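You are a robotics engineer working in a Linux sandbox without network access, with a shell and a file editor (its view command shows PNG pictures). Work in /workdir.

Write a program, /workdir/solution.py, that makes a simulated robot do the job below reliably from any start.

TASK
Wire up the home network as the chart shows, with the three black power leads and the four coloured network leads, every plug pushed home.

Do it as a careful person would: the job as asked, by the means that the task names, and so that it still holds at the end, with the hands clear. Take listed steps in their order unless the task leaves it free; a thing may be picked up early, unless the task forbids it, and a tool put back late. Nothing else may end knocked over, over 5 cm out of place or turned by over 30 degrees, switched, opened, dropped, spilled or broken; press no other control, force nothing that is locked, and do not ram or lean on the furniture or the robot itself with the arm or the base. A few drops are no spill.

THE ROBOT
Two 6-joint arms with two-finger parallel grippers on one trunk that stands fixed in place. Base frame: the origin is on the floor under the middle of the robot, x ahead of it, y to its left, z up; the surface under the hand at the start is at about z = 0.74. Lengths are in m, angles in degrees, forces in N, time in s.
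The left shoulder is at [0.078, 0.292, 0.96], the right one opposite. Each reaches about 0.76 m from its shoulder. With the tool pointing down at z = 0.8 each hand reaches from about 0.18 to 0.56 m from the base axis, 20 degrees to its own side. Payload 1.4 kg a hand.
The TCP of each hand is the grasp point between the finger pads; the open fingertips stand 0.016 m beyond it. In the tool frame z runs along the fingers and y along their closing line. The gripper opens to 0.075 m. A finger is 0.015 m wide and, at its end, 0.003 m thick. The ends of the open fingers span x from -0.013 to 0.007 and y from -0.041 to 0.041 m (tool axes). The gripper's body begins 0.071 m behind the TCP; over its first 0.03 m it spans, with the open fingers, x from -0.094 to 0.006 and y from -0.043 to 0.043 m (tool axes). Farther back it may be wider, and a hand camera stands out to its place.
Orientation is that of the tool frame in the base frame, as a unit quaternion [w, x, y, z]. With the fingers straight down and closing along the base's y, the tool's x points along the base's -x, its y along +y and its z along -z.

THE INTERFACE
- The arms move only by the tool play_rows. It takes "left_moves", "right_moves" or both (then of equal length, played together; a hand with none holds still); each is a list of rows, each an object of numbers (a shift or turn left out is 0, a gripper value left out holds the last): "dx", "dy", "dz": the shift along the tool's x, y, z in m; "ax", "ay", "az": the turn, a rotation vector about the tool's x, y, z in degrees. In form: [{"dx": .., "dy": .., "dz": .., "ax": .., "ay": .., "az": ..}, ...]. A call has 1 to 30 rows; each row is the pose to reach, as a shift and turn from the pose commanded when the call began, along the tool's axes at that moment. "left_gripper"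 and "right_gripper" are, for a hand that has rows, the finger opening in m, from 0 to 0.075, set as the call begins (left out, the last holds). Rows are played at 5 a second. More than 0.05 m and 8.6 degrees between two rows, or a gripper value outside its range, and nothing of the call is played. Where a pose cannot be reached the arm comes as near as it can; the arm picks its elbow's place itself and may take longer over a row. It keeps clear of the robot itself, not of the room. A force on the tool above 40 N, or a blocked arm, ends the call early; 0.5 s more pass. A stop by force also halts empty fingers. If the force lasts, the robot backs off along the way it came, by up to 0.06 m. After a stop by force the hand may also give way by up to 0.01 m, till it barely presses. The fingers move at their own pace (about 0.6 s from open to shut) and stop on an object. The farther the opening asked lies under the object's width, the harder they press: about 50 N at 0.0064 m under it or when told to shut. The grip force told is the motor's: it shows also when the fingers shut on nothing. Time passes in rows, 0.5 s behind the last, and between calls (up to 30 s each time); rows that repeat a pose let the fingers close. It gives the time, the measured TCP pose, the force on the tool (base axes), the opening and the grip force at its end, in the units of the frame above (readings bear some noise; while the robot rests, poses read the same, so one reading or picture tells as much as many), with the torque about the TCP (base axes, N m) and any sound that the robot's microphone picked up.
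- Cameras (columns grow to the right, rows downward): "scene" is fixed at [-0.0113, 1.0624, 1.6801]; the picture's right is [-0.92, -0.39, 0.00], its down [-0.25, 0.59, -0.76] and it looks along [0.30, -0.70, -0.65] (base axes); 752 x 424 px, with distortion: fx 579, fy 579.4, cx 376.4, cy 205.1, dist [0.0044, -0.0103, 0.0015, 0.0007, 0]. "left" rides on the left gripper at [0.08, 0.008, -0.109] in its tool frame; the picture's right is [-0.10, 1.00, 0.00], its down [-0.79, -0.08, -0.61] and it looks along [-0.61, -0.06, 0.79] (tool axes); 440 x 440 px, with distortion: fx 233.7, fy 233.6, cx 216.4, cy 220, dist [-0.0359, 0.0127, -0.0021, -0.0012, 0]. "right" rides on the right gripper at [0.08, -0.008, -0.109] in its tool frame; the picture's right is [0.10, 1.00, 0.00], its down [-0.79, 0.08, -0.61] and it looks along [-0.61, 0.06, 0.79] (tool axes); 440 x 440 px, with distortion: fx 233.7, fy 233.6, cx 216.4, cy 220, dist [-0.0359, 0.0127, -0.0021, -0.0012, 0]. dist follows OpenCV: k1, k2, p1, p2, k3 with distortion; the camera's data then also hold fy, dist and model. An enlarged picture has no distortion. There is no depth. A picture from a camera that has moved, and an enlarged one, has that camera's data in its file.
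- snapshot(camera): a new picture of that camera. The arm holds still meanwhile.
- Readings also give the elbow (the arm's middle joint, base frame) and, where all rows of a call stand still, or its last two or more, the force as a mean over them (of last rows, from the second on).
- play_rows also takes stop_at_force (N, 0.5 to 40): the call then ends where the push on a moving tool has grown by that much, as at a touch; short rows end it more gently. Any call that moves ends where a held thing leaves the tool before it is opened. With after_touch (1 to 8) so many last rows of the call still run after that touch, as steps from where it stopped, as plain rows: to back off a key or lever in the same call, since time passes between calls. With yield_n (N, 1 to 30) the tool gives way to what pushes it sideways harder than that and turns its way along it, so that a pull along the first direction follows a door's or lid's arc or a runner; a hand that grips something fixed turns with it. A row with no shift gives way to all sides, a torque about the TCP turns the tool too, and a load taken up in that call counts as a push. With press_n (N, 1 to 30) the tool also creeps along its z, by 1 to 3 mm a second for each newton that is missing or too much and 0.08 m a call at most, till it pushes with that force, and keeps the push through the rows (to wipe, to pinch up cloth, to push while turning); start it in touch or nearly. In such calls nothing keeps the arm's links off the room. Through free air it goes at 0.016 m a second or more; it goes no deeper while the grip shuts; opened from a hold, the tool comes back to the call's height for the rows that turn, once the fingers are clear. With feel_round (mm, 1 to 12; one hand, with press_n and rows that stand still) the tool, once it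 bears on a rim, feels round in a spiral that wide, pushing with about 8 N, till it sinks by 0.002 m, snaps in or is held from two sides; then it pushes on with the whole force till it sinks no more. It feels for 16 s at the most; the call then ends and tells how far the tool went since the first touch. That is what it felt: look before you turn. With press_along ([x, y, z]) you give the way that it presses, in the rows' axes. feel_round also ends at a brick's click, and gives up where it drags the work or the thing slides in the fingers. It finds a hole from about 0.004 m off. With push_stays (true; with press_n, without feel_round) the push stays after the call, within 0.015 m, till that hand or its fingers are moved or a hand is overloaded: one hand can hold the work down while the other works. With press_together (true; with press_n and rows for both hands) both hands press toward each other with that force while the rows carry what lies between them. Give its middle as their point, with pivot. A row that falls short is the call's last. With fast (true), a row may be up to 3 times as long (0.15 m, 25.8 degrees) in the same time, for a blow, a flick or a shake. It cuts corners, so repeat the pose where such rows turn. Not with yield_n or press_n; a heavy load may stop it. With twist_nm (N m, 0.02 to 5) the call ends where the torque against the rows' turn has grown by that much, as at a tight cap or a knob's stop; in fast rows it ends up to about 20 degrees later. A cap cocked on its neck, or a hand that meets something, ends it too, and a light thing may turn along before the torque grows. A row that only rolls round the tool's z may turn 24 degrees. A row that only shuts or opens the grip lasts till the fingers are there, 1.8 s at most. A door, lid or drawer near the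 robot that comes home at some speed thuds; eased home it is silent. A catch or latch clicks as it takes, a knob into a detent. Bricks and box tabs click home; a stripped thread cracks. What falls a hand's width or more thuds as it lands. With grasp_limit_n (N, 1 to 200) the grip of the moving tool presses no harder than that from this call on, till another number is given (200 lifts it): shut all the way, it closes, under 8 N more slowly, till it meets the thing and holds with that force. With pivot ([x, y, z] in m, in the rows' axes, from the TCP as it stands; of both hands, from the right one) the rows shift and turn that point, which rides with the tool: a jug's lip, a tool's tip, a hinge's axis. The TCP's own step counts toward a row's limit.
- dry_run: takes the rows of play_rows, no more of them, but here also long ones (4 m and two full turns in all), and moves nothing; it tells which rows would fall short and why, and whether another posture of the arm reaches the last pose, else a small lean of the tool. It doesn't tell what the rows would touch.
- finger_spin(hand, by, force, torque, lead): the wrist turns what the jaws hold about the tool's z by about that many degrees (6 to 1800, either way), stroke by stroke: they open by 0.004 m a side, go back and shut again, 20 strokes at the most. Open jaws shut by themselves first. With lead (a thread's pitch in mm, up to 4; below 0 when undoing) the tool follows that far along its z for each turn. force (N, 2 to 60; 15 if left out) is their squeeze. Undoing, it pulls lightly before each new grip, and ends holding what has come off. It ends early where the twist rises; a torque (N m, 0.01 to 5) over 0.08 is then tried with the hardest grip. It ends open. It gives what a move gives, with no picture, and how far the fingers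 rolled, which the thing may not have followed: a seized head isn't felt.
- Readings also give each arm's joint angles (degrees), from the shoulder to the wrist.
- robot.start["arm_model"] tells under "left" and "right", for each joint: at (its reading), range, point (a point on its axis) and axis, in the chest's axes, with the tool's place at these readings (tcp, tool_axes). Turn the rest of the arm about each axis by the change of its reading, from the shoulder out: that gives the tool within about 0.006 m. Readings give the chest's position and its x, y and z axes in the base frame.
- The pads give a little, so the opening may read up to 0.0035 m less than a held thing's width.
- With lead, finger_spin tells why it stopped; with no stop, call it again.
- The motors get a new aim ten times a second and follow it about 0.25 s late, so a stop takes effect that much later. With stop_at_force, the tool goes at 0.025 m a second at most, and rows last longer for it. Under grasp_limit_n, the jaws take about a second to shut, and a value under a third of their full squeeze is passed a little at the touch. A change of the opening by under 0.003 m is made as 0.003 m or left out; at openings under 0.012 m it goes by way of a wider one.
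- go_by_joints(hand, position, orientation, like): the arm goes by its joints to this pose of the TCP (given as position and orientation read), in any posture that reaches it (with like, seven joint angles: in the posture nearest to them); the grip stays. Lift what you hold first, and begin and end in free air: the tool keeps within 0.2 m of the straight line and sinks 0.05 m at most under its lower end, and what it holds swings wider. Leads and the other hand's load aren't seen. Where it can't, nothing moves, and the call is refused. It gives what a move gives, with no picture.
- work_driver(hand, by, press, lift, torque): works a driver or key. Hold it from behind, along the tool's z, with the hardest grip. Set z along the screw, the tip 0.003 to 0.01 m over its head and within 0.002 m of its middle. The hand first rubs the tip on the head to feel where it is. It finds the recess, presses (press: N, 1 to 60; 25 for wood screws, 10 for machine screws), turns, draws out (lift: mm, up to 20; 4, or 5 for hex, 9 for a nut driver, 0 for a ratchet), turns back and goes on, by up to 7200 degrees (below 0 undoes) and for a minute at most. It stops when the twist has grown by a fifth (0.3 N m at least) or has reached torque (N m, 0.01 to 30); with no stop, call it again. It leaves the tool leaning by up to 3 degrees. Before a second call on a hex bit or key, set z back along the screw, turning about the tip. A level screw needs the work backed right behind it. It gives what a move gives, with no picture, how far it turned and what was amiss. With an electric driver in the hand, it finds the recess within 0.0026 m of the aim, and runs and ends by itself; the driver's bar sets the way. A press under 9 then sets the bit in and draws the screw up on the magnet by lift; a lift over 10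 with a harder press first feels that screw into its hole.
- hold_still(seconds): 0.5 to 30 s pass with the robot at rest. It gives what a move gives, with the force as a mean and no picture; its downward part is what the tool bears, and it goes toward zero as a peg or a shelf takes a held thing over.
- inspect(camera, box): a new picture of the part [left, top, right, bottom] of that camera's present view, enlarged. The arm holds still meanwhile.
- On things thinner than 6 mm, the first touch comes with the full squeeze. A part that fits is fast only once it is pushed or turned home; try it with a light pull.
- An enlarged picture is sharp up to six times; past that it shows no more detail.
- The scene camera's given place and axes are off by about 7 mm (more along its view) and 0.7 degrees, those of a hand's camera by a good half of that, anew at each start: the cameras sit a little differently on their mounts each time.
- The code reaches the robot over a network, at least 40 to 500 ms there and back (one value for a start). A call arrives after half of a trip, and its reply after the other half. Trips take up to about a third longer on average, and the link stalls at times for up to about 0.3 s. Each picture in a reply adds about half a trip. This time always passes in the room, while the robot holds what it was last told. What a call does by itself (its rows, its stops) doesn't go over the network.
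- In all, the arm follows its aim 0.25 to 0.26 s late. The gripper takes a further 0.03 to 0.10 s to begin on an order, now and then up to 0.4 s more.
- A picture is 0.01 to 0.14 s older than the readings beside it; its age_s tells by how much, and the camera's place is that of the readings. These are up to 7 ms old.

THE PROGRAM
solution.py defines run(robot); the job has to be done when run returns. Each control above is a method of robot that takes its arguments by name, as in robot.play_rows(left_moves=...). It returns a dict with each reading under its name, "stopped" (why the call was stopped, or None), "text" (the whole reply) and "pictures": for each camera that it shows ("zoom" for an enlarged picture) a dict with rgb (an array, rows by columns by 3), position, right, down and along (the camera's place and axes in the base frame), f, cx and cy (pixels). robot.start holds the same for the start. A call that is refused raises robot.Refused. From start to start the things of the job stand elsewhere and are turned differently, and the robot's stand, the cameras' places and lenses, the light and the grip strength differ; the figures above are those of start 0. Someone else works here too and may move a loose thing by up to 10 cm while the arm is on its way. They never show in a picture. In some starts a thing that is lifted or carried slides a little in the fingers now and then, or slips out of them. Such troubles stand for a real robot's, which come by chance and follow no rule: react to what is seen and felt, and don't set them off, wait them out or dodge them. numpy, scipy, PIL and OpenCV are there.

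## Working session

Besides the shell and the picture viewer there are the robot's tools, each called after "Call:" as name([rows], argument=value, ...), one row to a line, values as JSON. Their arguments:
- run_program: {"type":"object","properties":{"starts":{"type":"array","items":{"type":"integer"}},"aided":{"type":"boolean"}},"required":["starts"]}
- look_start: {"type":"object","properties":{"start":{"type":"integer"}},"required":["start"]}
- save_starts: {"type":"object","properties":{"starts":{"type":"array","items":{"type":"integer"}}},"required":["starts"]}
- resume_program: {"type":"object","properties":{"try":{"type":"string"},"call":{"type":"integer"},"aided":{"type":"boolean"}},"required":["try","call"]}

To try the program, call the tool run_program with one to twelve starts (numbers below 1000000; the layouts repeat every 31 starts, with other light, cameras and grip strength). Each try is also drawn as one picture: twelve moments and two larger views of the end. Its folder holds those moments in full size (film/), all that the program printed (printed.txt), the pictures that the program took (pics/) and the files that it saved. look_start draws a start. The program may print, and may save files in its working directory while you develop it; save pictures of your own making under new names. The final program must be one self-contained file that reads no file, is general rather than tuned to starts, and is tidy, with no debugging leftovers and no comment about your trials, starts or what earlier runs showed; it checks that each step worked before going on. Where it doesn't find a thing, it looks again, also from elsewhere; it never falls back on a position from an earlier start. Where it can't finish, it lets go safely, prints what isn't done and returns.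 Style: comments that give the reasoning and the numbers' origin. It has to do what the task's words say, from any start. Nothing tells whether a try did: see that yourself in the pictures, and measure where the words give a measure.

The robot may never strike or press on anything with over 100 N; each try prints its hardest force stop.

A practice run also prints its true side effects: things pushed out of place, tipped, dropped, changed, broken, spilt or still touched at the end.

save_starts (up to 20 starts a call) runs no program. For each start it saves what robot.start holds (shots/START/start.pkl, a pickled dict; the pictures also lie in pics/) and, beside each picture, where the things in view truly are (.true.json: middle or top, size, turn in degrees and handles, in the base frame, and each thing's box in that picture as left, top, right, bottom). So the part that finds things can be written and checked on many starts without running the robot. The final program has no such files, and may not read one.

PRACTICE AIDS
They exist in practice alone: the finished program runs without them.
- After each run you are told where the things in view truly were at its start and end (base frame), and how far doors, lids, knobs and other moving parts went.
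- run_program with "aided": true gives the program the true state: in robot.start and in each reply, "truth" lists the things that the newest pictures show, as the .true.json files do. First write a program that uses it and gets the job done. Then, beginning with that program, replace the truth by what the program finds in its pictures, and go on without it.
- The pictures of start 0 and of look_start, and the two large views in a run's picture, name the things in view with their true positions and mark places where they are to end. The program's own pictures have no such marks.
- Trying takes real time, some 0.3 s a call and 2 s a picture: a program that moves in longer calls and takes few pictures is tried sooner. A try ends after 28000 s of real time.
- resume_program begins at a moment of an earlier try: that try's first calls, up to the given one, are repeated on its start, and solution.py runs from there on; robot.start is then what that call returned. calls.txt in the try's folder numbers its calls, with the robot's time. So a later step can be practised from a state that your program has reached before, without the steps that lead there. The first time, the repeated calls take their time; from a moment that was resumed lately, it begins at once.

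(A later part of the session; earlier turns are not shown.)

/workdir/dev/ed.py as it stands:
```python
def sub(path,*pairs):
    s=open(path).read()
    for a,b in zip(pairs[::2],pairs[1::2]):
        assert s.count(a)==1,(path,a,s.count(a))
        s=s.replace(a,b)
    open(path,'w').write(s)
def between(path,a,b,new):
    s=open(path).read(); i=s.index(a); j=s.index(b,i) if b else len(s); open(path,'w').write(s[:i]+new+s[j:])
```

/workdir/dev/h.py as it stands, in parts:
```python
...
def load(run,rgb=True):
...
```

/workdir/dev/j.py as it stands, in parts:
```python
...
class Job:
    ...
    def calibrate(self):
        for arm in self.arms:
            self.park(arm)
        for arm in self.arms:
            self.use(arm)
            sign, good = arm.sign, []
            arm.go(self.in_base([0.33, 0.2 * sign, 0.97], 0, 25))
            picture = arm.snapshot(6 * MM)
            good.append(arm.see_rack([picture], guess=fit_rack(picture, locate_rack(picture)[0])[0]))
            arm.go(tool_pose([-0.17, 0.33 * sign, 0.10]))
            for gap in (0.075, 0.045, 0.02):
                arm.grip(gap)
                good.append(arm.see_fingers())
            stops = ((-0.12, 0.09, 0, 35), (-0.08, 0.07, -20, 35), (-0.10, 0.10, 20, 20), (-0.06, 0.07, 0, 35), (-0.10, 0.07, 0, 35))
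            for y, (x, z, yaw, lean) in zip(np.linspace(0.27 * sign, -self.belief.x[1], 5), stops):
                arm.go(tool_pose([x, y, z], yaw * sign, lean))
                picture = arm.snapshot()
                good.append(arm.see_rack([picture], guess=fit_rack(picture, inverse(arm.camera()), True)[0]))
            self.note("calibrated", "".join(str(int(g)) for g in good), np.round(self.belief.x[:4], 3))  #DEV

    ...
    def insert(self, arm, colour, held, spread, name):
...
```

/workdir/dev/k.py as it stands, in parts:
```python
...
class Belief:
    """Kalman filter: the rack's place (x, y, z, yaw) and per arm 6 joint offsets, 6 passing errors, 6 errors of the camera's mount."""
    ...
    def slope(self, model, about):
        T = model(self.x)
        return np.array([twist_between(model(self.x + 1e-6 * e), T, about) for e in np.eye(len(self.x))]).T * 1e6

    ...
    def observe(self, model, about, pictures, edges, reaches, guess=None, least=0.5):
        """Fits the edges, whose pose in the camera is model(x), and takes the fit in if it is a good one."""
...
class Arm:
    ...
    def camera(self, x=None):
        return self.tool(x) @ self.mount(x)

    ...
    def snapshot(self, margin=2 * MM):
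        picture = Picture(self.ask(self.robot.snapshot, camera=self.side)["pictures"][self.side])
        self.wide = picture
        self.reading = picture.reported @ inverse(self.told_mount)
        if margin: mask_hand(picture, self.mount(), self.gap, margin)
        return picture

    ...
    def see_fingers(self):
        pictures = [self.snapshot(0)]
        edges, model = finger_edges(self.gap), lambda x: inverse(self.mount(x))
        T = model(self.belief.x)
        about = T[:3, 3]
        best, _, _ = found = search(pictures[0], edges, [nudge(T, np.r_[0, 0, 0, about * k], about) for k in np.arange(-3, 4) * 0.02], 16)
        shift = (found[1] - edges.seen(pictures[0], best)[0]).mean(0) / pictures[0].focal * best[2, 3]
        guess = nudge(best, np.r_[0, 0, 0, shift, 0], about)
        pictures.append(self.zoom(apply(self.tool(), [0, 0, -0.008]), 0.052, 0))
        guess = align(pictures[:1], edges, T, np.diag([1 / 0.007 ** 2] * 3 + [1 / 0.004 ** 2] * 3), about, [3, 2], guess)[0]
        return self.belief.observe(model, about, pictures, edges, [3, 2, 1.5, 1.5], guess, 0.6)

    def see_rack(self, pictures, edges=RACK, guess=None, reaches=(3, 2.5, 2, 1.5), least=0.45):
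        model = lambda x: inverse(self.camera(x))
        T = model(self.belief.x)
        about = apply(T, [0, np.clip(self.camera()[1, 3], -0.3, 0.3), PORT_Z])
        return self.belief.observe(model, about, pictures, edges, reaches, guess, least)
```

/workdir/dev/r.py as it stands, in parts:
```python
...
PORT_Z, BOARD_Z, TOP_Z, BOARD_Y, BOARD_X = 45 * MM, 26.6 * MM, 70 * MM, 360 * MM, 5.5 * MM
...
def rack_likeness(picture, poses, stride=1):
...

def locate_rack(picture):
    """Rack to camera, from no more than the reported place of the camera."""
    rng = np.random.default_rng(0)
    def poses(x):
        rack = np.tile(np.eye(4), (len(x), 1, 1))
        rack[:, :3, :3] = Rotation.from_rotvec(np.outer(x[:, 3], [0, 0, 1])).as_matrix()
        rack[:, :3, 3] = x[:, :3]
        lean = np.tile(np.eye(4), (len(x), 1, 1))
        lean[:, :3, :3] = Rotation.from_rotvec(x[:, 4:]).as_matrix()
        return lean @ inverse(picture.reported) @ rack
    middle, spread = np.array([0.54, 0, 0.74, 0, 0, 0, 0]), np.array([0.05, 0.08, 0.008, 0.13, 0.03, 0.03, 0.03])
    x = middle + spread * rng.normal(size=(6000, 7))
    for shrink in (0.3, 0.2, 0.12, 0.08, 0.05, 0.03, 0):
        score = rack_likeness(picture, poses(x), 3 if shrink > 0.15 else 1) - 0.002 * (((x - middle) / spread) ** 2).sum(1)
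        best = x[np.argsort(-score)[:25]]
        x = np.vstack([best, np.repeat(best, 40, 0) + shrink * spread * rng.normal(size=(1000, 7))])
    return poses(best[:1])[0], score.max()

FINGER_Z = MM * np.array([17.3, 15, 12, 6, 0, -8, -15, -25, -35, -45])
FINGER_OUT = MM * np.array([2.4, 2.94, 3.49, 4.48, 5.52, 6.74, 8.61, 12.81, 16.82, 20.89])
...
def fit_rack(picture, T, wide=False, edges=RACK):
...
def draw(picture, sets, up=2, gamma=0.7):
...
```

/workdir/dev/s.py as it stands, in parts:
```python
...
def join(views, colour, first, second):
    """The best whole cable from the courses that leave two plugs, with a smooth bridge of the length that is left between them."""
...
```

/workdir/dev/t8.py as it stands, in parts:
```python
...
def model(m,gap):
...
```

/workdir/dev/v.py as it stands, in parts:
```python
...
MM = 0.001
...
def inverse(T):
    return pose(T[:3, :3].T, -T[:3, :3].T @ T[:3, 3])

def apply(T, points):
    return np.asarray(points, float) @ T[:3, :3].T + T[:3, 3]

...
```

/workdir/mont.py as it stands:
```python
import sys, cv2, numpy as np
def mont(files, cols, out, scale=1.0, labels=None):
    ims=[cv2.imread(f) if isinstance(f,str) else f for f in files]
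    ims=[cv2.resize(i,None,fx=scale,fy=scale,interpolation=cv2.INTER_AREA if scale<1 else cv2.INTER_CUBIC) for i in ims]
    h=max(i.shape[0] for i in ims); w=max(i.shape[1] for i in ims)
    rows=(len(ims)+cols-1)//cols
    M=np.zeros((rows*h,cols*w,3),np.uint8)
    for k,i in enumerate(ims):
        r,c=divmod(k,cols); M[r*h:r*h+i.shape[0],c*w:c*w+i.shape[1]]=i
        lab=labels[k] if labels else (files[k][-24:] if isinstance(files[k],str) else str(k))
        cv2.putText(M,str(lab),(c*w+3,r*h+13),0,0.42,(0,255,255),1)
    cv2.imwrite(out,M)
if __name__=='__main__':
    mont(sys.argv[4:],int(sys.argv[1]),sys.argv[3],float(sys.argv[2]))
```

Call:
run_program(starts=[0,2,3,4,6,7,8,9,10,11,13,14])

```text
start 0: the program ran to its end; ended at 109 s after 97 calls; force stops 0; side effects: none; picture: runs/018_start0/film.png
truly, at the start (base frame, m): network lead middle [0.323, 0.488, 0.743]; network plug middle [0.43, 0.478, 0.746], turned -110.0 degrees; network plug middle [0.412, 0.427, 0.746], turned -110.0 degrees; power lead middle [0.284, 0.314, 0.743]; power plug middle [0.391, 0.317, 0.746], turned -103.0 degrees; power plug middle [0.379, 0.264, 0.746], turned -103.0 degrees; power lead middle [0.308, 0.167, 0.743]; power plug middle [0.4, 0.219, 0.746], turned -75.0 degrees; power plug middle [0.416, 0.168, 0.746], turned -75.0 degrees; network lead middle [0.267, 0.13, 0.745]; network plug middle [0.375, 0.124, 0.746], turned -108.0 degrees; network plug middle [0.358, 0.071, 0.746], turned -108.0 degrees; power lead middle [0.31, 0.061, 0.744]; power plug middle [0.415, 0.067, 0.746], turned -101.0 degrees; power plug middle [0.405, 0.013, 0.746], turned -101.0 degrees; network lead middle [0.259, -0.109, 0.743]
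truly, at the end (base frame, m): network lead middle [0.323, 0.488, 0.743]; network plug middle [0.43, 0.478, 0.746], turned -110.0 degrees; network plug middle [0.412, 0.427, 0.746], turned -110.0 degrees; power lead middle [0.284, 0.314, 0.743]; power plug middle [0.391, 0.317, 0.746], turned -103.0 degrees; power plug middle [0.379, 0.264, 0.746], turned -103.0 degrees; power lead middle [0.308, 0.167, 0.743]; power plug middle [0.4, 0.219, 0.746], turned -75.0 degrees; power plug middle [0.416, 0.168, 0.746], turned -75.0 degrees; network lead middle [0.267, 0.13, 0.745]; network plug middle [0.375, 0.124, 0.746], turned -108.0 degrees; network plug middle [0.358, 0.071, 0.746], turned -108.0 degrees; power lead middle [0.31, 0.061, 0.744]; power plug middle [0.415, 0.067, 0.746], turned -101.0 degrees; power plug middle [0.405, 0.013, 0.746], turned -101.0 degrees; network lead middle [0.259, -0.109, 0.743]
ck 72 8

start 2: the program ran to its end; ended at 115 s after 86 calls; force stops 0; side effects: none; picture: runs/018_start2/film.png
truly, at the start (base frame, m): network lead middle [0.353, 0.34, 0.744]; network plug middle [0.43, 0.414, 0.746], turned -61.0 degrees; network plug middle [0.458, 0.368, 0.746], turned -61.0 degrees; power lead middle [0.361, 0.259, 0.743]; power plug middle [0.468, 0.269, 0.746], turned -96.0 degrees; power plug middle [0.457, 0.217, 0.746], turned -101.0 degrees; power lead middle [0.362, 0.107, 0.747]; power plug middle [0.466, 0.127, 0.746], turned -98.0 degrees; power plug middle [0.459, 0.073, 0.746], turned -98.0 degrees; network lead middle [0.285, 0.073, 0.743]; network plug middle [0.377, 0.13, 0.746], turned -72.0 degrees; network plug middle [0.393, 0.078, 0.746], turned -72.0 degrees; power lead middle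 [0.367, -0.11, 0.743]; power plug middle [0.435, -0.028, 0.746], turned -54.0 degrees; power plug middle [0.467, -0.072, 0.746], turned -54.0 degrees; network lead middle [0.281, -0.226, 0.743]
truly, at the end (base frame, m): network lead middle [0.353, 0.34, 0.744]; network plug middle [0.43, 0.414, 0.746], turned -61.0 degrees; network plug middle [0.458, 0.368, 0.746], turned -61.0 degrees; power lead middle [0.361, 0.259, 0.743]; power lead middle [0.362, 0.107, 0.747]; power plug middle [0.466, 0.127, 0.746], turned -98.0 degrees; power plug middle [0.459, 0.073, 0.746], turned -98.0 degrees; network lead middle [0.285, 0.073, 0.743]; network plug middle [0.377, 0.13, 0.746], turned -72.0 degrees; network plug middle [0.393, 0.078, 0.746], turned -72.0 degrees; power lead middle [0.367, -0.11, 0.743]; power plug middle [0.435, -0.028, 0.746], turned -54.0 degrees; power plug middle [0.467, -0.072, 0.746], turned -54.0 degrees; network lead middle [0.281, -0.226, 0.743]; network plug middle [0.368, -0.163, 0.746], turned -69.0 degrees; network plug middle [0.388, -0.214, 0.746], turned -69.0 degrees
ck 73 4

start 3: the program ran to its end; ended at 102 s after 97 calls; force stops 0; side effects: none; picture: runs/018_start3/film.png
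truly, at the start (base frame, m): network lead middle [0.323, 0.275, 0.743]; network plug middle [0.426, 0.305, 0.746], turned -89.0 degrees; network plug middle [0.428, 0.251, 0.746], turned -88.0 degrees; power lead middle [0.4, 0.236, 0.744]; power plug middle [0.502, 0.246, 0.746], turned -96.0 degrees; power plug middle [0.497, 0.192, 0.746], turned -96.0 degrees; power lead middle [0.379, 0.09, 0.743]; power plug middle [0.469, 0.146, 0.746], turned -78.0 degrees; power plug middle [0.487, 0.091, 0.746], turned -73.0 degrees; network lead middle [0.392, 0.074, 0.746]; network plug middle [0.495, 0.043, 0.746], turned -122.0 degrees; network plug middle [0.468, -0.004, 0.746], turned -121.0 degrees; power lead middle [0.404, -0.052, 0.743]; power plug middle [0.509, -0.067, 0.746], turned -112.0 degrees; power plug middle [0.489, -0.116, 0.746], turned -112.0 degrees; network lead middle [0.412, -0.2, 0.745]
truly, at the end (base frame, m): network plug middle [0.426, 0.305, 0.746], turned -89.0 degrees; power lead middle [0.4, 0.236, 0.744]; power plug middle [0.497, 0.192, 0.746], turned -96.0 degrees; power lead middle [0.379, 0.09, 0.743]; power plug middle [0.469, 0.146, 0.746], turned -78.0 degrees; power plug middle [0.487, 0.091, 0.746], turned -73.0 degrees; network lead middle [0.392, 0.074, 0.746]; network plug middle [0.495, 0.043, 0.746], turned -122.0 degrees; network plug middle [0.468, -0.004, 0.746], turned -121.0 degrees; power lead middle [0.404, -0.052, 0.743]; power plug middle [0.509, -0.067, 0.746], turned -112.0 degrees; power plug middle [0.489, -0.116, 0.746], turned -112.0 degrees; network lead middle [0.412, -0.2, 0.745]; network plug middle [0.515, -0.168, 0.746], turned -87.0 degrees; network plug middle [0.518, -0.222, 0.746], turned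 -87.0 degrees; network lead middle [0.347, -0.231, 0.743]
ck 72 8

start 4: the program ran to its end; ended at 113 s after 97 calls; force stops 0; side effects: none; picture: runs/018_start4/film.png
truly, at the start (base frame, m): network lead middle [0.332, 0.335, 0.743]; network plug middle [0.433, 0.373, 0.746], turned -84.0 degrees; network plug middle [0.439, 0.32, 0.746], turned -84.0 degrees; power lead middle [0.359, 0.217, 0.743]; power plug middle [0.459, 0.256, 0.746], turned -83.0 degrees; power plug middle [0.465, 0.202, 0.746], turned -83.0 degrees; power lead middle [0.395, 0.131, 0.743]; power plug middle [0.495, 0.168, 0.746], turned -84.0 degrees; power plug middle [0.501, 0.114, 0.746], turned -84.0 degrees; network lead middle [0.362, -0.021, 0.746]; network plug middle [0.443, 0.046, 0.746], turned -65.0 degrees; network plug middle [0.468, 0.006, 0.746], turned -63.0 degrees; power lead middle [0.364, -0.06, 0.743]; power plug middle [0.481, -0.066, 0.746], turned -106.0 degrees; power plug middle [0.44, -0.127, 0.746], turned -107.0 degrees; network lead middle [0.366, -0.184, 0.743]
truly, at the end (base frame, m): network lead middle [0.332, 0.335, 0.743]; network plug middle [0.433, 0.373, 0.746], turned -84.0 degrees; network plug middle [0.439, 0.32, 0.746], turned -84.0 degrees; power lead middle [0.359, 0.217, 0.743]; power plug middle [0.459, 0.256, 0.746], turned -83.0 degrees; power plug middle [0.465, 0.202, 0.746], turned -83.0 degrees; power lead middle [0.395, 0.131, 0.743]; power plug middle [0.495, 0.168, 0.746], turned -84.0 degrees; power plug middle [0.501, 0.114, 0.746], turned -84.0 degrees; network lead middle [0.362, -0.021, 0.746]; network plug middle [0.443, 0.046, 0.746], turned -65.0 degrees; network plug middle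 [0.468, 0.006, 0.746], turned -63.0 degrees; power lead middle [0.364, -0.06, 0.743]; power plug middle [0.481, -0.066, 0.746], turned -106.0 degrees; power plug middle [0.44, -0.127, 0.746], turned -107.0 degrees; network lead middle [0.366, -0.184, 0.743]
ck 72 8

start 6: the program ran to its end; ended at 112 s after 97 calls; force stops 0; side effects: none; picture: runs/018_start6/film.png
truly, at the start (base frame, m): network lead middle [0.405, 0.259, 0.763]; network plug middle [0.488, 0.324, 0.75], turned -142.0 degrees; network plug middle [0.506, 0.275, 0.748], turned 12.0 degrees; power lead middle [0.402, 0.289, 0.746]; power plug middle [0.491, 0.228, 0.747], turned -138.0 degrees; power plug middle [0.447, 0.194, 0.746], turned -138.0 degrees; power lead middle [0.383, 0.04, 0.743]; power plug middle [0.453, 0.119, 0.746], turned -55.0 degrees; power plug middle [0.485, 0.075, 0.746], turned -55.0 degrees; network lead middle [0.398, -0.008, 0.754]; network plug middle [0.503, 0.016, 0.746], turned -106.0 degrees; network plug middle [0.488, -0.035, 0.746], turned -106.0 degrees; power lead middle [0.306, -0.045, 0.743]; power plug middle [0.408, -0.014, 0.746], turned -85.0 degrees; power plug middle [0.411, -0.068, 0.746], turned -89.0 degrees; network lead middle [0.397, -0.266, 0.743]
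truly, at the end (base frame, m): network lead middle [0.405, 0.259, 0.763]; network plug middle [0.488, 0.324, 0.75], turned -142.0 degrees; network plug middle [0.506, 0.275, 0.748], turned 12.0 degrees; power lead middle [0.402, 0.289, 0.746]; power plug middle [0.491, 0.228, 0.747], turned -138.0 degrees; power plug middle [0.447, 0.194, 0.746], turned -138.0 degrees; power lead middle [0.383, 0.04, 0.743]; power plug middle [0.453, 0.119, 0.746], turned -55.0 degrees; power plug middle [0.485, 0.075, 0.746], turned -55.0 degrees; network lead middle [0.398, -0.008, 0.754]; network plug middle [0.503, 0.016, 0.746], turned -106.0 degrees; network plug middle [0.488, -0.035, 0.746], turned -106.0 degrees; power lead middle [0.306, -0.045, 0.743]; power plug middle [0.408, -0.014, 0.746], turned -85.0 degrees; power plug middle [0.411, -0.068, 0.746], turned -89.0 degrees; network lead middle [0.397, -0.266, 0.743]
ck 72 8

start 7: the program ran to its end; ended at 127 s after 97 calls; force stops 0; side effects: none; picture: runs/018_start7/film.png
truly, at the start (base frame, m): network lead middle [0.336, 0.423, 0.743]; network plug middle [0.438, 0.458, 0.746], turned -85.0 degrees; network plug middle [0.442, 0.405, 0.746], turned -85.0 degrees; power lead middle [0.404, 0.362, 0.743]; power plug middle [0.508, 0.396, 0.746], turned -83.0 degrees; power plug middle [0.506, 0.345, 0.746], turned -85.0 degrees; power lead middle [0.404, 0.306, 0.745]; power plug middle [0.502, 0.265, 0.746], turned -125.0 degrees; power plug middle [0.47, 0.222, 0.746], turned -128.0 degrees; network lead middle [0.364, 0.109, 0.743]; network plug middle [0.456, 0.161, 0.746], turned -70.0 degrees; network plug middle [0.474, 0.11, 0.746], turned -70.0 degrees; power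 lead middle [0.381, -0.004, 0.743]; power plug middle [0.471, 0.054, 0.746], turned -73.0 degrees; power plug middle [0.488, 0.002, 0.746], turned -72.0 degrees; network lead middle [0.305, 0.041, 0.743]
truly, at the end (base frame, m): network lead middle [0.336, 0.423, 0.743]; network plug middle [0.438, 0.458, 0.746], turned -85.0 degrees; network plug middle [0.442, 0.405, 0.746], turned -85.0 degrees; power lead middle [0.404, 0.362, 0.743]; power plug middle [0.508, 0.396, 0.746], turned -83.0 degrees; power plug middle [0.506, 0.345, 0.746], turned -85.0 degrees; power lead middle [0.404, 0.306, 0.745]; power plug middle [0.502, 0.265, 0.746], turned -125.0 degrees; power plug middle [0.47, 0.222, 0.746], turned -128.0 degrees; network lead middle [0.364, 0.109, 0.743]; network plug middle [0.456, 0.161, 0.746], turned -70.0 degrees; network plug middle [0.474, 0.11, 0.746], turned -70.0 degrees; power lead middle [0.381, -0.004, 0.743]; power plug middle [0.471, 0.054, 0.746], turned -73.0 degrees; power plug middle [0.488, 0.002, 0.746], turned -72.0 degrees; network lead middle [0.305, 0.041, 0.743]
ck 72 8

start 8: the program ran to its end; ended at 135 s after 97 calls; force stops 0; side effects: none; picture: runs/018_start8/film.png
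truly, at the start (base frame, m): network lead middle [0.376, 0.281, 0.743]; network plug middle [0.48, 0.315, 0.746], turned -87.0 degrees; network plug middle [0.479, 0.254, 0.746], turned -88.0 degrees; power lead middle [0.362, 0.185, 0.743]; power plug middle [0.465, 0.197, 0.746], turned -96.0 degrees; power plug middle [0.465, 0.153, 0.746], turned -98.0 degrees; power lead middle [0.404, 0.118, 0.743]; power plug middle [0.512, 0.118, 0.746], turned -106.0 degrees; power plug middle [0.496, 0.066, 0.746], turned -106.0 degrees; network lead middle [0.377, -0.03, 0.744]; network plug middle [0.477, 0.012, 0.746], turned -82.0 degrees; network plug middle [0.485, -0.042, 0.746], turned -81.0 degrees; power lead middle [0.338, -0.078, 0.744]; power plug middle [0.438, -0.1, 0.746], turned -117.0 degrees; power plug middle [0.426, -0.14, 0.746], turned -112.0 degrees; network lead middle [0.377, -0.209, 0.743]
truly, at the end (base frame, m): network lead middle [0.376, 0.281, 0.743]; network plug middle [0.48, 0.315, 0.746], turned -87.0 degrees; power lead middle [0.362, 0.185, 0.743]; power plug middle [0.465, 0.197, 0.746], turned -96.0 degrees; power plug middle [0.465, 0.153, 0.746], turned -98.0 degrees; power lead middle [0.404, 0.118, 0.743]; power plug middle [0.512, 0.118, 0.746], turned -106.0 degrees; power plug middle [0.496, 0.066, 0.746], turned -106.0 degrees; network lead middle [0.377, -0.03, 0.744]; network plug middle [0.477, 0.012, 0.746], turned -82.0 degrees; network plug middle [0.485, -0.042, 0.746], turned -81.0 degrees; power lead middle [0.338, -0.078, 0.744]; power plug middle [0.438, -0.1, 0.746], turned -117.0 degrees; power plug middle [0.426, -0.14, 0.746], turned -112.0 degrees; network lead middle [0.377, -0.209, 0.743]; network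 plug middle [0.485, -0.21, 0.746], turned -105.0 degrees
ck 72 8

start 9: the program ran to its end; ended at 96 s after 91 calls; force stops 0; side effects: none; picture: runs/018_start9/film.png
truly, at the start (base frame, m): network lead middle [0.361, 0.282, 0.743]; network plug middle [0.452, 0.336, 0.746], turned -72.0 degrees; network plug middle [0.468, 0.289, 0.746], turned -73.0 degrees; power lead middle [0.404, 0.19, 0.743]; power plug middle [0.509, 0.207, 0.746], turned -91.0 degrees; power plug middle [0.505, 0.153, 0.746], turned -98.0 degrees; power lead middle [0.41, 0.05, 0.743]; power plug middle [0.501, 0.107, 0.746], turned -71.0 degrees; power plug middle [0.517, 0.055, 0.746], turned -74.0 degrees; network lead middle [0.354, -0.031, 0.744]; network plug middle [0.458, -0.033, 0.746], turned 96.0 degrees; network plug middle [0.441, -0.075, 0.748], turned 55.0 degrees; power lead middle [0.403, -0.176, 0.743]; power plug middle [0.5, -0.132, 0.746], turned -80.0 degrees; power plug middle [0.509, -0.186, 0.746], turned -80.0 degrees; network lead middle [0.298, -0.215, 0.747]
truly, at the end (base frame, m): network lead middle [0.361, 0.282, 0.743]; network plug middle [0.452, 0.336, 0.746], turned -72.0 degrees; network plug middle [0.468, 0.289, 0.746], turned -73.0 degrees; power lead middle [0.404, 0.19, 0.743]; power plug middle [0.509, 0.207, 0.746], turned -91.0 degrees; power plug middle [0.505, 0.153, 0.746], turned -98.0 degrees; power lead middle [0.41, 0.05, 0.743]; power plug middle [0.501, 0.107, 0.746], turned -71.0 degrees; power plug middle [0.517, 0.055, 0.746], turned -74.0 degrees; network lead middle [0.354, -0.031, 0.744]; network plug middle [0.458, -0.033, 0.746], turned 96.0 degrees; network plug middle [0.441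, -0.075, 0.748], turned 55.0 degrees; power lead middle [0.403, -0.176, 0.743]; power plug middle [0.5, -0.132, 0.746], turned -80.0 degrees; power plug middle [0.509, -0.186, 0.746], turned -80.0 degrees; network lead middle [0.298, -0.215, 0.747]
ck 72 6

start 10: the program ran to its end; ended at 117 s after 97 calls; force stops 0; side effects: none; picture: runs/018_start10/film.png
truly, at the start (base frame, m): network lead middle [0.294, 0.309, 0.745]; network plug middle [0.395, 0.348, 0.746], turned -83.0 degrees; network plug middle [0.399, 0.292, 0.746], turned -84.0 degrees; power lead middle [0.345, 0.262, 0.743]; power plug middle [0.451, 0.254, 0.746], turned -109.0 degrees; power plug middle [0.433, 0.202, 0.746], turned -109.0 degrees; power lead middle [0.354, 0.097, 0.743]; power plug middle [0.46, 0.129, 0.746], turned -88.0 degrees; power plug middle [0.454, 0.074, 0.746], turned -83.0 degrees; network lead middle [0.296, 0.049, 0.745]; network plug middle [0.398, 0.085, 0.746], turned -86.0 degrees; network plug middle [0.402, 0.031, 0.746], turned -85.0 degrees; power lead middle [0.327, -0.091, 0.743]; power plug middle [0.408, -0.022, 0.746], turned -64.0 degrees; power plug middle [0.432, -0.07, 0.746], turned -64.0 degrees; network lead middle [0.346, -0.208, 0.743]
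truly, at the end (base frame, m): network lead middle [0.294, 0.309, 0.745]; network plug middle [0.395, 0.348, 0.746], turned -83.0 degrees; network plug middle [0.399, 0.292, 0.746], turned -84.0 degrees; power lead middle [0.345, 0.262, 0.743]; power plug middle [0.451, 0.254, 0.746], turned -109.0 degrees; power plug middle [0.433, 0.202, 0.746], turned -109.0 degrees; power lead middle [0.354, 0.097, 0.743]; power plug middle [0.46, 0.129, 0.746], turned -88.0 degrees; power plug middle [0.454, 0.074, 0.746], turned -83.0 degrees; network lead middle [0.296, 0.049, 0.745]; network plug middle [0.398, 0.085, 0.746], turned -86.0 degrees; network plug middle [0.402, 0.031, 0.746], turned -85.0 degrees; power lead middle [0.327, -0.091, 0.743]; power plug middle [0.408, -0.022, 0.746], turned -64.0 degrees; power plug middle [0.432, -0.07, 0.746], turned -64.0 degrees; network lead middle [0.346, -0.208, 0.743]
ck 72 8

start 11: the program ran to its end; ended at 139 s after 97 calls; force stops 0; side effects: none; picture: runs/018_start11/film.png
truly, at the start (base frame, m): network lead middle [0.37, 0.374, 0.743]; network plug middle [0.474, 0.344, 0.746], turned -121.0 degrees; network plug middle [0.446, 0.298, 0.746], turned -121.0 degrees; power lead middle [0.348, 0.159, 0.744]; power plug middle [0.438, 0.216, 0.746], turned -73.0 degrees; power plug middle [0.455, 0.165, 0.746], turned -72.0 degrees; power lead middle [0.317, 0.114, 0.743]; power plug middle [0.422, 0.118, 0.746], turned -105.0 degrees; power plug middle [0.413, 0.064, 0.746], turned -103.0 degrees; network lead middle [0.314, -0.045, 0.743]; network plug middle [0.415, 0.002, 0.746], turned -76.0 degrees; network plug middle [0.418, -0.054, 0.746], turned -79.0 degrees; power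 lead middle [0.348, -0.126, 0.743]; power plug middle [0.454, -0.116, 0.746], turned -94.0 degrees; power plug middle [0.447, -0.167, 0.746], turned -101.0 degrees; network lead middle [0.355, -0.244, 0.743]
truly, at the end (base frame, m): network lead middle [0.37, 0.374, 0.743]; network plug middle [0.474, 0.344, 0.746], turned -121.0 degrees; network plug middle [0.446, 0.298, 0.746], turned -121.0 degrees; power lead middle [0.348, 0.159, 0.744]; power plug middle [0.438, 0.216, 0.746], turned -73.0 degrees; power plug middle [0.455, 0.165, 0.746], turned -72.0 degrees; power lead middle [0.317, 0.114, 0.743]; power plug middle [0.422, 0.118, 0.746], turned -105.0 degrees; power plug middle [0.413, 0.064, 0.746], turned -103.0 degrees; network lead middle [0.314, -0.045, 0.743]; network plug middle [0.415, 0.002, 0.746], turned -76.0 degrees; network plug middle [0.418, -0.054, 0.746], turned -79.0 degrees; power lead middle [0.348, -0.126, 0.743]; power plug middle [0.454, -0.116, 0.746], turned -94.0 degrees; power plug middle [0.447, -0.167, 0.746], turned -101.0 degrees; network lead middle [0.355, -0.244, 0.743]
ck 72 8

start 13: the program ran to its end; ended at 133 s after 97 calls; force stops 0; side effects: none; picture: runs/018_start13/film.png
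truly, at the start (base frame, m): network lead middle [0.366, 0.389, 0.743]; network plug middle [0.469, 0.42, 0.746], turned -87.0 degrees; network plug middle [0.472, 0.366, 0.746], turned -87.0 degrees; power lead middle [0.344, 0.194, 0.743]; power plug middle [0.418, 0.271, 0.746], turned -59.0 degrees; power plug middle [0.447, 0.224, 0.746], turned -59.0 degrees; power lead middle [0.34, 0.097, 0.743]; power plug middle [0.426, 0.16, 0.746], turned -68.0 degrees; power plug middle [0.446, 0.11, 0.746], turned -70.0 degrees; network lead middle [0.336, 0.04, 0.745]; network plug middle [0.444, 0.051, 0.746], turned -96.0 degrees; network plug middle [0.435, 0.012, 0.746], turned -90.0 degrees; power lead middle [0.334, -0.036, 0.743]; power plug middle [0.44, -0.021, 0.746], turned -96.0 degrees; power plug middle [0.434, -0.074, 0.746], turned -96.0 degrees; network lead middle [0.286, -0.186, 0.743]
truly, at the end (base frame, m): network lead middle [0.366, 0.389, 0.743]; network plug middle [0.469, 0.42, 0.746], turned -87.0 degrees; network plug middle [0.472, 0.366, 0.746], turned -87.0 degrees; power lead middle [0.344, 0.194, 0.743]; power plug middle [0.418, 0.271, 0.746], turned -59.0 degrees; power plug middle [0.447, 0.224, 0.746], turned -59.0 degrees; power lead middle [0.34, 0.097, 0.743]; power plug middle [0.426, 0.16, 0.746], turned -68.0 degrees; power plug middle [0.446, 0.11, 0.746], turned -70.0 degrees; network lead middle [0.336, 0.04, 0.745]; network plug middle [0.444, 0.051, 0.746], turned -96.0 degrees; network plug middle [0.435, 0.012, 0.746], turned -90.0 degrees; power lead middle [0.334, -0.036, 0.743]; power plug middle [0.44, -0.021, 0.746], turned -96.0 degrees; power plug middle [0.434, -0.074, 0.746], turned -96.0 degrees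; network lead middle [0.286, -0.186, 0.743]
ck 72 8

start 14: the program ran to its end; ended at 117 s after 98 calls; force stops 0; side effects: none; picture: runs/018_start14/film.png
truly, at the start (base frame, m): network lead middle [0.395, 0.322, 0.743]; network plug middle [0.487, 0.378, 0.746], turned -73.0 degrees; network plug middle [0.502, 0.326, 0.746], turned -73.0 degrees; power lead middle [0.4, 0.234, 0.743]; power plug middle [0.499, 0.274, 0.746], turned -82.0 degrees; power plug middle [0.506, 0.22, 0.746], turned -82.0 degrees; power lead middle [0.391, 0.131, 0.743]; power plug middle [0.489, 0.173, 0.746], turned -82.0 degrees; power plug middle [0.497, 0.119, 0.746], turned -82.0 degrees; network lead middle [0.364, 0.016, 0.743]; network plug middle [0.466, 0.05, 0.746], turned -86.0 degrees; network plug middle [0.47, -0.003, 0.746], turned -86.0 degrees; power lead middle [0.402, -0.105, 0.743]; power plug middle [0.494, -0.05, 0.746], turned -74.0 degrees; power plug middle [0.509, -0.102, 0.746], turned -74.0 degrees; network lead middle [0.4, -0.196, 0.743]
truly, at the end (base frame, m): network lead middle [0.395, 0.322, 0.743]; network plug middle [0.487, 0.378, 0.746], turned -73.0 degrees; network plug middle [0.502, 0.326, 0.746], turned -73.0 degrees; power lead middle [0.4, 0.234, 0.743]; power plug middle [0.499, 0.274, 0.746], turned -82.0 degrees; power plug middle [0.506, 0.22, 0.746], turned -82.0 degrees; power lead middle [0.391, 0.131, 0.743]; power plug middle [0.489, 0.173, 0.746], turned -82.0 degrees; power plug middle [0.497, 0.119, 0.746], turned -82.0 degrees; network lead middle [0.364, 0.016, 0.743]; network plug middle [0.466, 0.05, 0.746], turned -86.0 degrees; network plug middle [0.47, -0.003, 0.746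], turned -86.0 degrees; power lead middle [0.402, -0.105, 0.743]; power plug middle [0.494, -0.05, 0.746], turned -74.0 degrees; power plug middle [0.509, -0.102, 0.746], turned -74.0 degrees; network lead middle [0.4, -0.196, 0.743]
ck 73 8
```

```bash
cd /workdir/runs; for d in 018_*; do echo "$d $(cat $d/notes.txt | cut -d' ' -f2- | tr '\n' '|' | cut -c1-260)"; done; rm -f ../tmp/a.png; python ../mont.py 2 0.8 ../tmp/a.png 018_start2/top*.jpg 018_start9/top*.jpg 018_start6/top*.jpg 018_start7/top*.jpg
```

```text
018_start0 calibrated 111111111 [ 0.45  0.06  0.74 -0.03]|calibrated 111111111 [0.46 0.09 0.73 0.02]|
018_start10 calibrated 111111111 [0.51 0.03 0.73 0.01]|calibrated 111111111 [0.51 0.03 0.73 0.  ]|
018_start11 calibrated 111111111 [ 0.5  -0.01  0.74  0.03]|calibrated 011111111 [ 0.49 -0.02  0.74 -0.  ]|
018_start13 calibrated 111111111 [ 0.5   0.02  0.73 -0.01]|calibrated 011111111 [ 0.5   0.02  0.74 -0.01]|
018_start14 calibrated 111111111 [ 0.53  0.02  0.74 -0.01]|calibrated 111111111 [0.54 0.04 0.74 0.03]|
018_start2 calibrated 011100100 [0.54 0.03 0.74 0.01]|calibrated 111100000 [0.54 0.04 0.74 0.02]|find red [] 0|find yellow [(0.09)] 0.05|find green [(0.12)] 0.27|find blue [] 0|find black [] 0|
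018_start3 calibrated 111111111 [0.55 0.03 0.74 0.02]|calibrated 111111111 [0.55 0.04 0.73 0.03]|
018_start4 calibrated 111111111 [0.55 0.04 0.74 0.02]|calibrated 111111111 [0.55 0.03 0.73 0.01]|
018_start6 calibrated 111111111 [ 0.54 -0.02  0.74  0.01]|calibrated 111111111 [ 0.55 -0.    0.73  0.04]|find black [(1.59), (1.5), (1.23)] 0.14|
018_start7 calibrated 111111111 [0.55 0.13 0.74 0.01]|calibrated 111111111 [0.55 0.13 0.74 0.01]|find black [(1.63), (1.6), (1.56)] 0.12|
018_start8 calibrated 111111111 [ 0.54 -0.02  0.74  0.  ]|calibrated 111111111 [ 0.54 -0.02  0.74  0.01]|
018_start9 calibrated 111111111 [ 0.57 -0.03  0.73  0.  ]|calibrated 111100000 [ 0.57 -0.02  0.73  0.02]|find yellow [(0.42)] 0.1|find green [] 0|find blue [(0.84)] 0.0|find black [] 0|
```

View /workdir/tmp/a.png

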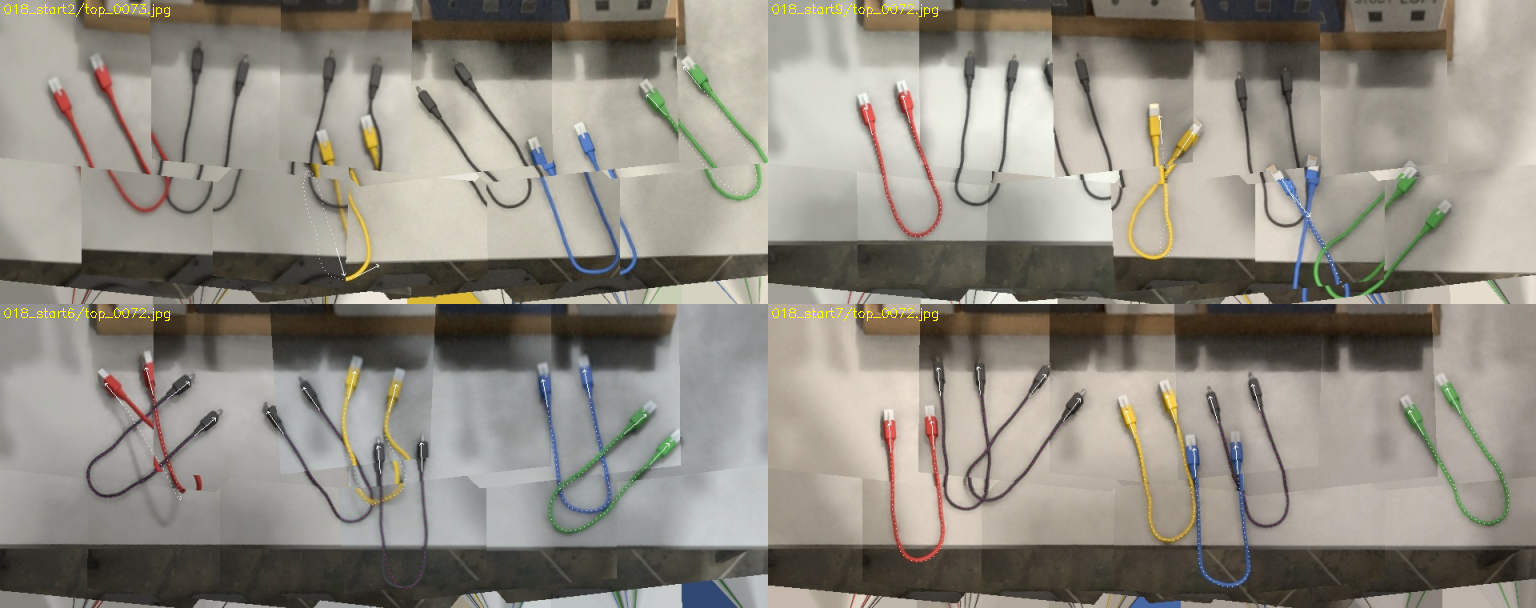

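```bash
cd /workdir/dev; cat > t18.py <<'E'
import sys,k
from d import *
from h import load
import j
class Replay:
    class Refused(Exception): pass
    def __init__(s,run):
        s.L=load('/workdir/runs/'+run); s.start=s.L[0][2]; s.n=0
    def __getattr__(s,name):
        def call(**kw):
            s.n+=1
            assert s.L[s.n][0]==name,(s.n,name,s.L[s.n][0])
            return s.L[s.n][2]
        return call
if __name__=='__main__':
    k.DEBUG=True
    ims=[]
    old=Belief.observe
    def obs(self,model,about,pictures,edges,reaches,guess=None,least=0.5):
        T0=model(self.x); g=old(self,model,about,pictures,edges,reaches,guess,least)
        if len(pictures)==1: ims.append(draw(pictures[0],[(edges,T0,(255,0,0))]+([(edges,guess,(0,255,0))] if guess is not None else []),1)[...,::-1])
        return g
    Belief.observe=obs
    class J(Job):
        def note(s,*w): print(*w); print(np.round(np.degrees(s.belief.x[4:10]),1),np.round(np.degrees(s.belief.x[22:28]),1))
    job=J(Replay(sys.argv[1])); job.calibrate()
    sys.path.insert(0,'/workdir'); from mont import mont
    mont(ims,6,'/workdir/tmp/a.png',0.6)
E
rm -f ../tmp/a.png; python t18.py 018_start9 | cut -c1-120; python t18.py 018_start2 | cut -c1-120
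```

```text
   observe hits 281 share 0.71 surprise 2.6 [3.26 1.21 2.29] [-46.5  -3.5  38.9] True
   observe hits 138 share 0.88 surprise 7.1 [ 0.08  0.47 -0.17] [-1.9  0.2  7.1] True
   observe hits 142 share 0.83 surprise 6.8 [-0.01 -0.17  0.11] [ 0.  -0.1  0.8] True
   observe hits 83 share 0.77 surprise 10.3 [-0.15 -0.12 -0.08] [-0.1  0.2  0.5] True
   observe hits 196 share 0.88 surprise 8.8 [-0.56 -0.08  0.12] [-3.1  6.5  3.3] True
   observe hits 276 share 0.82 surprise 4.3 [-0.05 -0.37  0.04] [-1.2 -0.9  0.8] True
   observe hits 183 share 0.97 surprise 5.7 [ 0.42 -0.11 -0.23] [-1.5 -1.  -0.8] True
   observe hits 213 share 0.85 surprise 3.6 [-0.11 -0.27 -0.12] [-1.2  0.5 -0.5] True
   observe hits 289 share 0.91 surprise 2.5 [-0.13  0.14 -0.16] [0.  0.2 0.1] True
calibrated 111111111 [ 0.57 -0.03  0.73  0.  ]
[-0.7  1.4 -1.1 -3.6 -1.5  0.3] [-0. -0. -0. -0. -0. -0.]
   observe hits 198 share 0.57 surprise 8.1 [-1.46  5.2  -1.68] [28.5 21.1 21.2] True
   observe hits 143 share 0.92 surprise 8.7 [-0.36 -0.69  0.28] [ 2.5 -0.5  3.3] True
   observe hits 138 share 0.81 surprise 7.4 [-0.11  0.04 -0.08] [-0.1 -0.1  0.8] True
   observe hits 91 share 0.84 surprise 9.2 [-0.2  -0.05  0.01] [-0.2  0.2  0.5] True
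   observe hits 202 share 0.90 surprise 172.8 [-1.59 -3.2  -1.6 ] [ -1.5  -1.  -36.4] False
   observe hits 299 share 0.84 surprise 179.2 [-0.79 -3.44 -1.85] [ 14.3   1.7 -35.4] False
   observe hits 81 share 0.43 surprise 83.5 [ 1.27  0.61 -0.56] [  8.7 -10.6  -5.9] False
   observe hits 80 share 0.33 surprise 75.4 [-0.16  0.52  0.86] [ 14.7  -0.2 -15.7] False
   observe hits 132 share 0.46 surprise 70.8 [-0.48  0.67  1.19] [ 12.9   5.7 -16.9] False
calibrated 111100000 [ 0.57 -0.02  0.73  0.02]
[-1.5  1.4 -1.  -3.7 -1.4  0.5] [0.9 0.2 0.9 0.9 2.5 4.9]
   observe hits 122 share 0.36 surprise 3.2 [-1.06  4.05  0.06] [-62.7  38.4  27. ] False
   observe hits 119 share 0.78 surprise 12.6 [-0.18  0.89 -0.38] [-4.3 -0.9 -0.6] True
   observe hits 139 share 0.82 surprise 10.6 [-0.24 -0.37  0.19] [ 0.2 -0.1  0.6] True
   observe hits 87 share 0.81 surprise 6.4 [-0.17 -0.03 -0.01] [ 0.1 -0.   0.5] True
   observe hits 63 share 0.39 surprise 10.6 [0.65 0.67 1.99] [25.6 29.2  7.2] False
   observe hits 95 share 0.28 surprise 40.1 [ 7.71 -0.67 -2.4 ] [23.6 21.2 10.7] False
   observe hits 86 share 0.56 surprise 0.1 [-0.32  0.15 -0.82] [-15.4  11.1  11.4] True
   observe hits 65 share 0.26 surprise 78.8 [ 1.67 -1.08 -1.61] [ -6.1   3.8 -10.1] False
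   observe hits 51 share 0.17 surprise 222.6 [-1.94  1.37 -2.69] [-1.8  1.6 11.7] False
calibrated 011100100 [0.54 0.03 0.74 0.01]
[ 0.   0.1  0.1  0.3  0.2 -0.2] [0. 0. 0. 0. 0. 0.]
   observe hits 180 share 0.48 surprise 10.2 [ 4.85 -0.94 -2.16] [ -2.1 -19.  -10.2] True
   observe hits 140 share 0.91 surprise 4.4 [ 0.06 -0.38  0.57] [0.5 0.7 1.3] True
   observe hits 143 share 0.84 surprise 4.7 [-0.16  0.18 -0.09] [-0.   0.   0.5] True
   observe hits 95 share 0.88 surprise 5.2 [ 0.01 -0.   -0.04] [-0.1 -0.   0.6] True
   observe hits 60 share 0.31 surprise 20.4 [ 0.44 -0.87 -0.76] [-9.8  0.  -7.7] False
   observe hits 116 share 0.35 surprise 92.9 [3.03 1.18 0.88] [-5.3 -1.9 -2.9] False
   observe hits 95 share 0.46 surprise 66.7 [2.25 1.14 0.17] [-19.6  -8.4   6.6] False
   observe hits 105 share 0.43 surprise 73.3 [1.61 0.19 0.7 ] [ -7.1  -3.4 -11.6] False
   observe hits 163 share 0.54 surprise 71.6 [-0.19 -1.25  1.36] [ -1.6  -1.  -16.2] False
calibrated 111100000 [0.54 0.04 0.74 0.02]
[-1.9 -0.6 -0.3  1.1  0.1 -1.3] [-0.4 -1.   0.5 -4.7 -1.3 -0.3]
```

View /workdir/tmp/a.png

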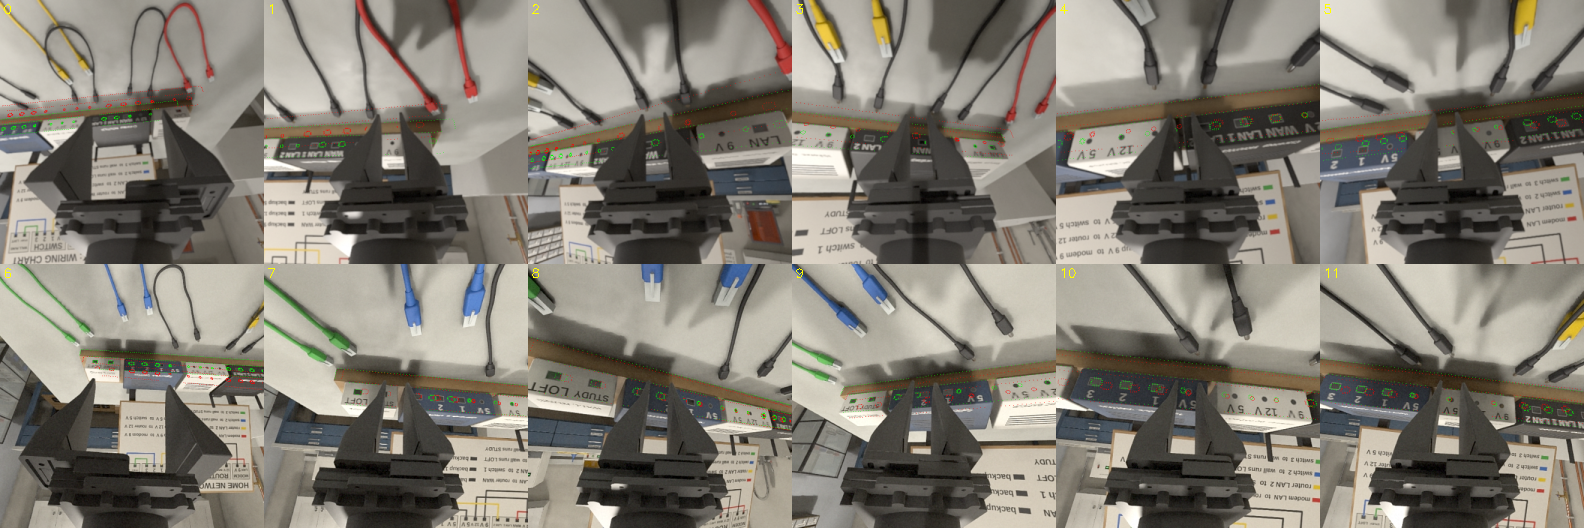

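```bash
cd /workdir/dev; cat ed.py; python - <<'E'
from ed import *
between('r.py','def locate_rack','FINGER_Z =','''def locate_rack(picture, T, spread, about, seed):
    """The pose (rack to camera) that looks most like the picture, among random twists from T with that covariance."""
    rng, root = np.random.default_rng(seed), np.linalg.cholesky(spread)
    def poses(x):
        twists, moves = x @ root.T, np.tile(np.eye(4), (len(x), 1, 1))
        moves[:, :3, :3] = Rotation.from_rotvec(twists[:, :3]).as_matrix()
        moves[:, :3, 3] = about - moves[:, :3, :3] @ about + twists[:, 3:]
        return moves @ T
    x = rng.normal(size=(5000, 6))
    for shrink in (0.3, 0.2, 0.12, 0.08, 0.05, 0.03, 0):
        score = rack_likeness(picture, poses(x), 3 if shrink > 0.15 else 1) - 0.002 * (x ** 2).sum(1)
        best = x[np.argsort(-score)[:25]]
        x = np.vstack([best, np.repeat(best, 25, 0) + shrink * rng.normal(size=(625, 6))])
    return poses(best[:1])[0]

''')
sub('k.py','''        T = model(self.belief.x)
        about = apply(T, [0, np.clip(self.camera()[1, 3], -0.3, 0.3), PORT_Z])
        return self.belief.observe(model, about, pictures, edges, reaches, guess, least)
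''','''        return self.belief.observe(model, self.facing(), pictures, edges, reaches, guess, least)

    def facing(self):
        """The point of the rack in front of the camera, in the camera's frame."""
        return apply(inverse(self.camera()), [0, np.clip(self.camera()[1, 3], -0.3, 0.3), PORT_Z])

    def find_rack(self):
        """Looks for the rack in all the places where the filter allows it to be."""
        picture, model = self.snapshot(4 * MM), lambda x: inverse(self.camera(x))
        T, H = model(self.belief.x), self.belief.slope(model, self.facing())
        spread = 1.5 * H @ self.belief.P @ H.T + np.diag([0.005] * 3 + [0.002] * 3) ** 2
        for seed in range(3):
            rough = locate_rack(picture, T, spread, self.facing(), seed)
            guess = max((fit_rack(picture, start, wide) for start, wide in ((rough, False), (rough, True), (T, False))), key=lambda fit: fit[1])[0]
            if self.see_rack([picture], guess=guess, least=0.68):
                return True
        return False
''')
sub('j.py','''            picture = arm.snapshot(6 * MM)
            good.append(arm.see_rack([picture], guess=fit_rack(picture, locate_rack(picture)[0])[0]))
''','''            good.append(arm.find_rack())
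''','''                picture = arm.snapshot()
                good.append(arm.see_rack([picture], guess=fit_rack(picture, inverse(arm.camera()), True)[0]))
''','''                good.append(arm.find_rack())
''')
E
cat > t19.py <<'E'
from t18 import *
import io,contextlib,time
k.DEBUG=True
for run in sys.argv[1:]:
    class J(Job):
        def note(s,*w): print('|',end='')
    buf=io.StringIO(); t=time.time()
    with contextlib.redirect_stdout(buf): job=J(Replay(run)); job.calibrate()
    out=[]
    for l in buf.getvalue().split('\n'):
        w=l.replace('|','').split()
        if l.startswith('|'): out.append('|')
        if w: out.append(f"{w[4][2:]}/{float(w[6]):.0f}{'' if w[-1]=='True' else 'X'}")
    print(run[4:],' '.join(out),round(time.time()-t))
E
cd ../runs; L=$(ls -d 018_*); cd ../dev; (python t19.py $(echo $L | cut -d' ' -f1-6) & python t19.py $(echo $L | cut -d' ' -f7-12); wait)
```

```text
def sub(path,*pairs):
    s=open(path).read()
    for a,b in zip(pairs[::2],pairs[1::2]):
        assert s.count(a)==1,(path,a,s.count(a))
        s=s.replace(a,b)
    open(path,'w').write(s)
def between(path,a,b,new):
    s=open(path).read(); i=s.index(a); j=s.index(b,i) if b else len(s); open(path,'w').write(s[:i]+new+s[j:])
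start3 65/1X 65/1X 65/1X 94/9 88/12 84/12 81/1 76/8 92/2 86/4 83/6 | 56/5X 57/5X 56/5X 88/10 84/8 84/12 72/5 71/20 83/6 80/3 58/16X 58/16X 58/16X | 28
start4 65/1X 65/1X 65/1X 85/5 87/14 89/6 29/11X 80/1 75/3 86/3 86/0 85/1 | 69/5 93/13 88/11 84/8 90/4 76/3 86/5 96/2 83/11 | 25
start6 72/2 88/12 81/12 90/5 92/7 85/0 96/5 92/2 94/6 | 59/3X 59/3X 58/3X 92/11 77/8 84/5 69/3 69/14 87/4 69/6 60/10X 61/9X 59/8X | 26
start7 82/2 91/7 80/10 91/4 91/2 83/9 91/2 94/4 92/5 | 66/3X 66/3X 67/3X 90/7 78/7 93/10 89/3 79/6 86/2 96/2 89/14 | 22
start8 69/2 86/10 80/6 82/12 84/6 81/2 90/5 86/2 83/3 | 64/3X 64/3X 64/3X 93/2 77/7 91/8 85/2 81/3 88/3 96/4 83/8 | 22
start9 71/3 88/7 83/7 77/10 88/8 81/3 97/6 85/4 89/3 | 73/12 92/11 80/7 84/9 94/15 83/5 96/12 96/5 92/9 | 19
start0 67/3X 67/3X 68/3X 87/3 83/13 94/8 25/6X 24/7X 31/14X 76/2 89/8 84/5 91/6 | 73/17 91/15 83/14 92/9 80/18 73/8 87/8 84/7 74/5 | 25
start10 70/0 86/4 77/6 84/7 80/3 74/4 97/2 83/5 87/6 | 64/0X 64/0X 64/0X 92/7 85/9 84/6 82/1 77/1 88/3 86/3 74/5 | 22
start11 62/2X 62/2X 62/2X 89/15 78/15 84/9 74/2 66/7X 66/8X 65/8X 81/6 73/8 61/9X 61/6X 62/10X | 62/9X 62/9X 62/9X 90/10 76/4 84/9 78/10 72/4 86/3 79/1 66/3X 65/3X 66/3X | 35
start13 67/1X 67/1X 67/1X 78/6 84/1 92/6 76/1 71/4 96/3 80/4 83/4 | 70/2 92/3 88/4 92/8 79/2 77/6 86/2 89/4 88/18 | 21
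start14 64/2X 65/2X 65/2X 84/5 77/6 85/5 55/2X 82/3 77/10 91/2 90/1 86/6 | 70/7 88/8 84/9 94/6 89/6 82/5 95/6 96/6 89/16 | 24
start2 58/8X 59/8X 58/9X 78/13 82/11 81/6 29/20X 33/17X 33/22X 21/15X 13/11X 20/35X 58/0X 58/0X 80/8 88/21 69/6 | 75/32 90/5 84/5 89/5 97/18 86/6 94/5 96/2 94/13 | 30
```

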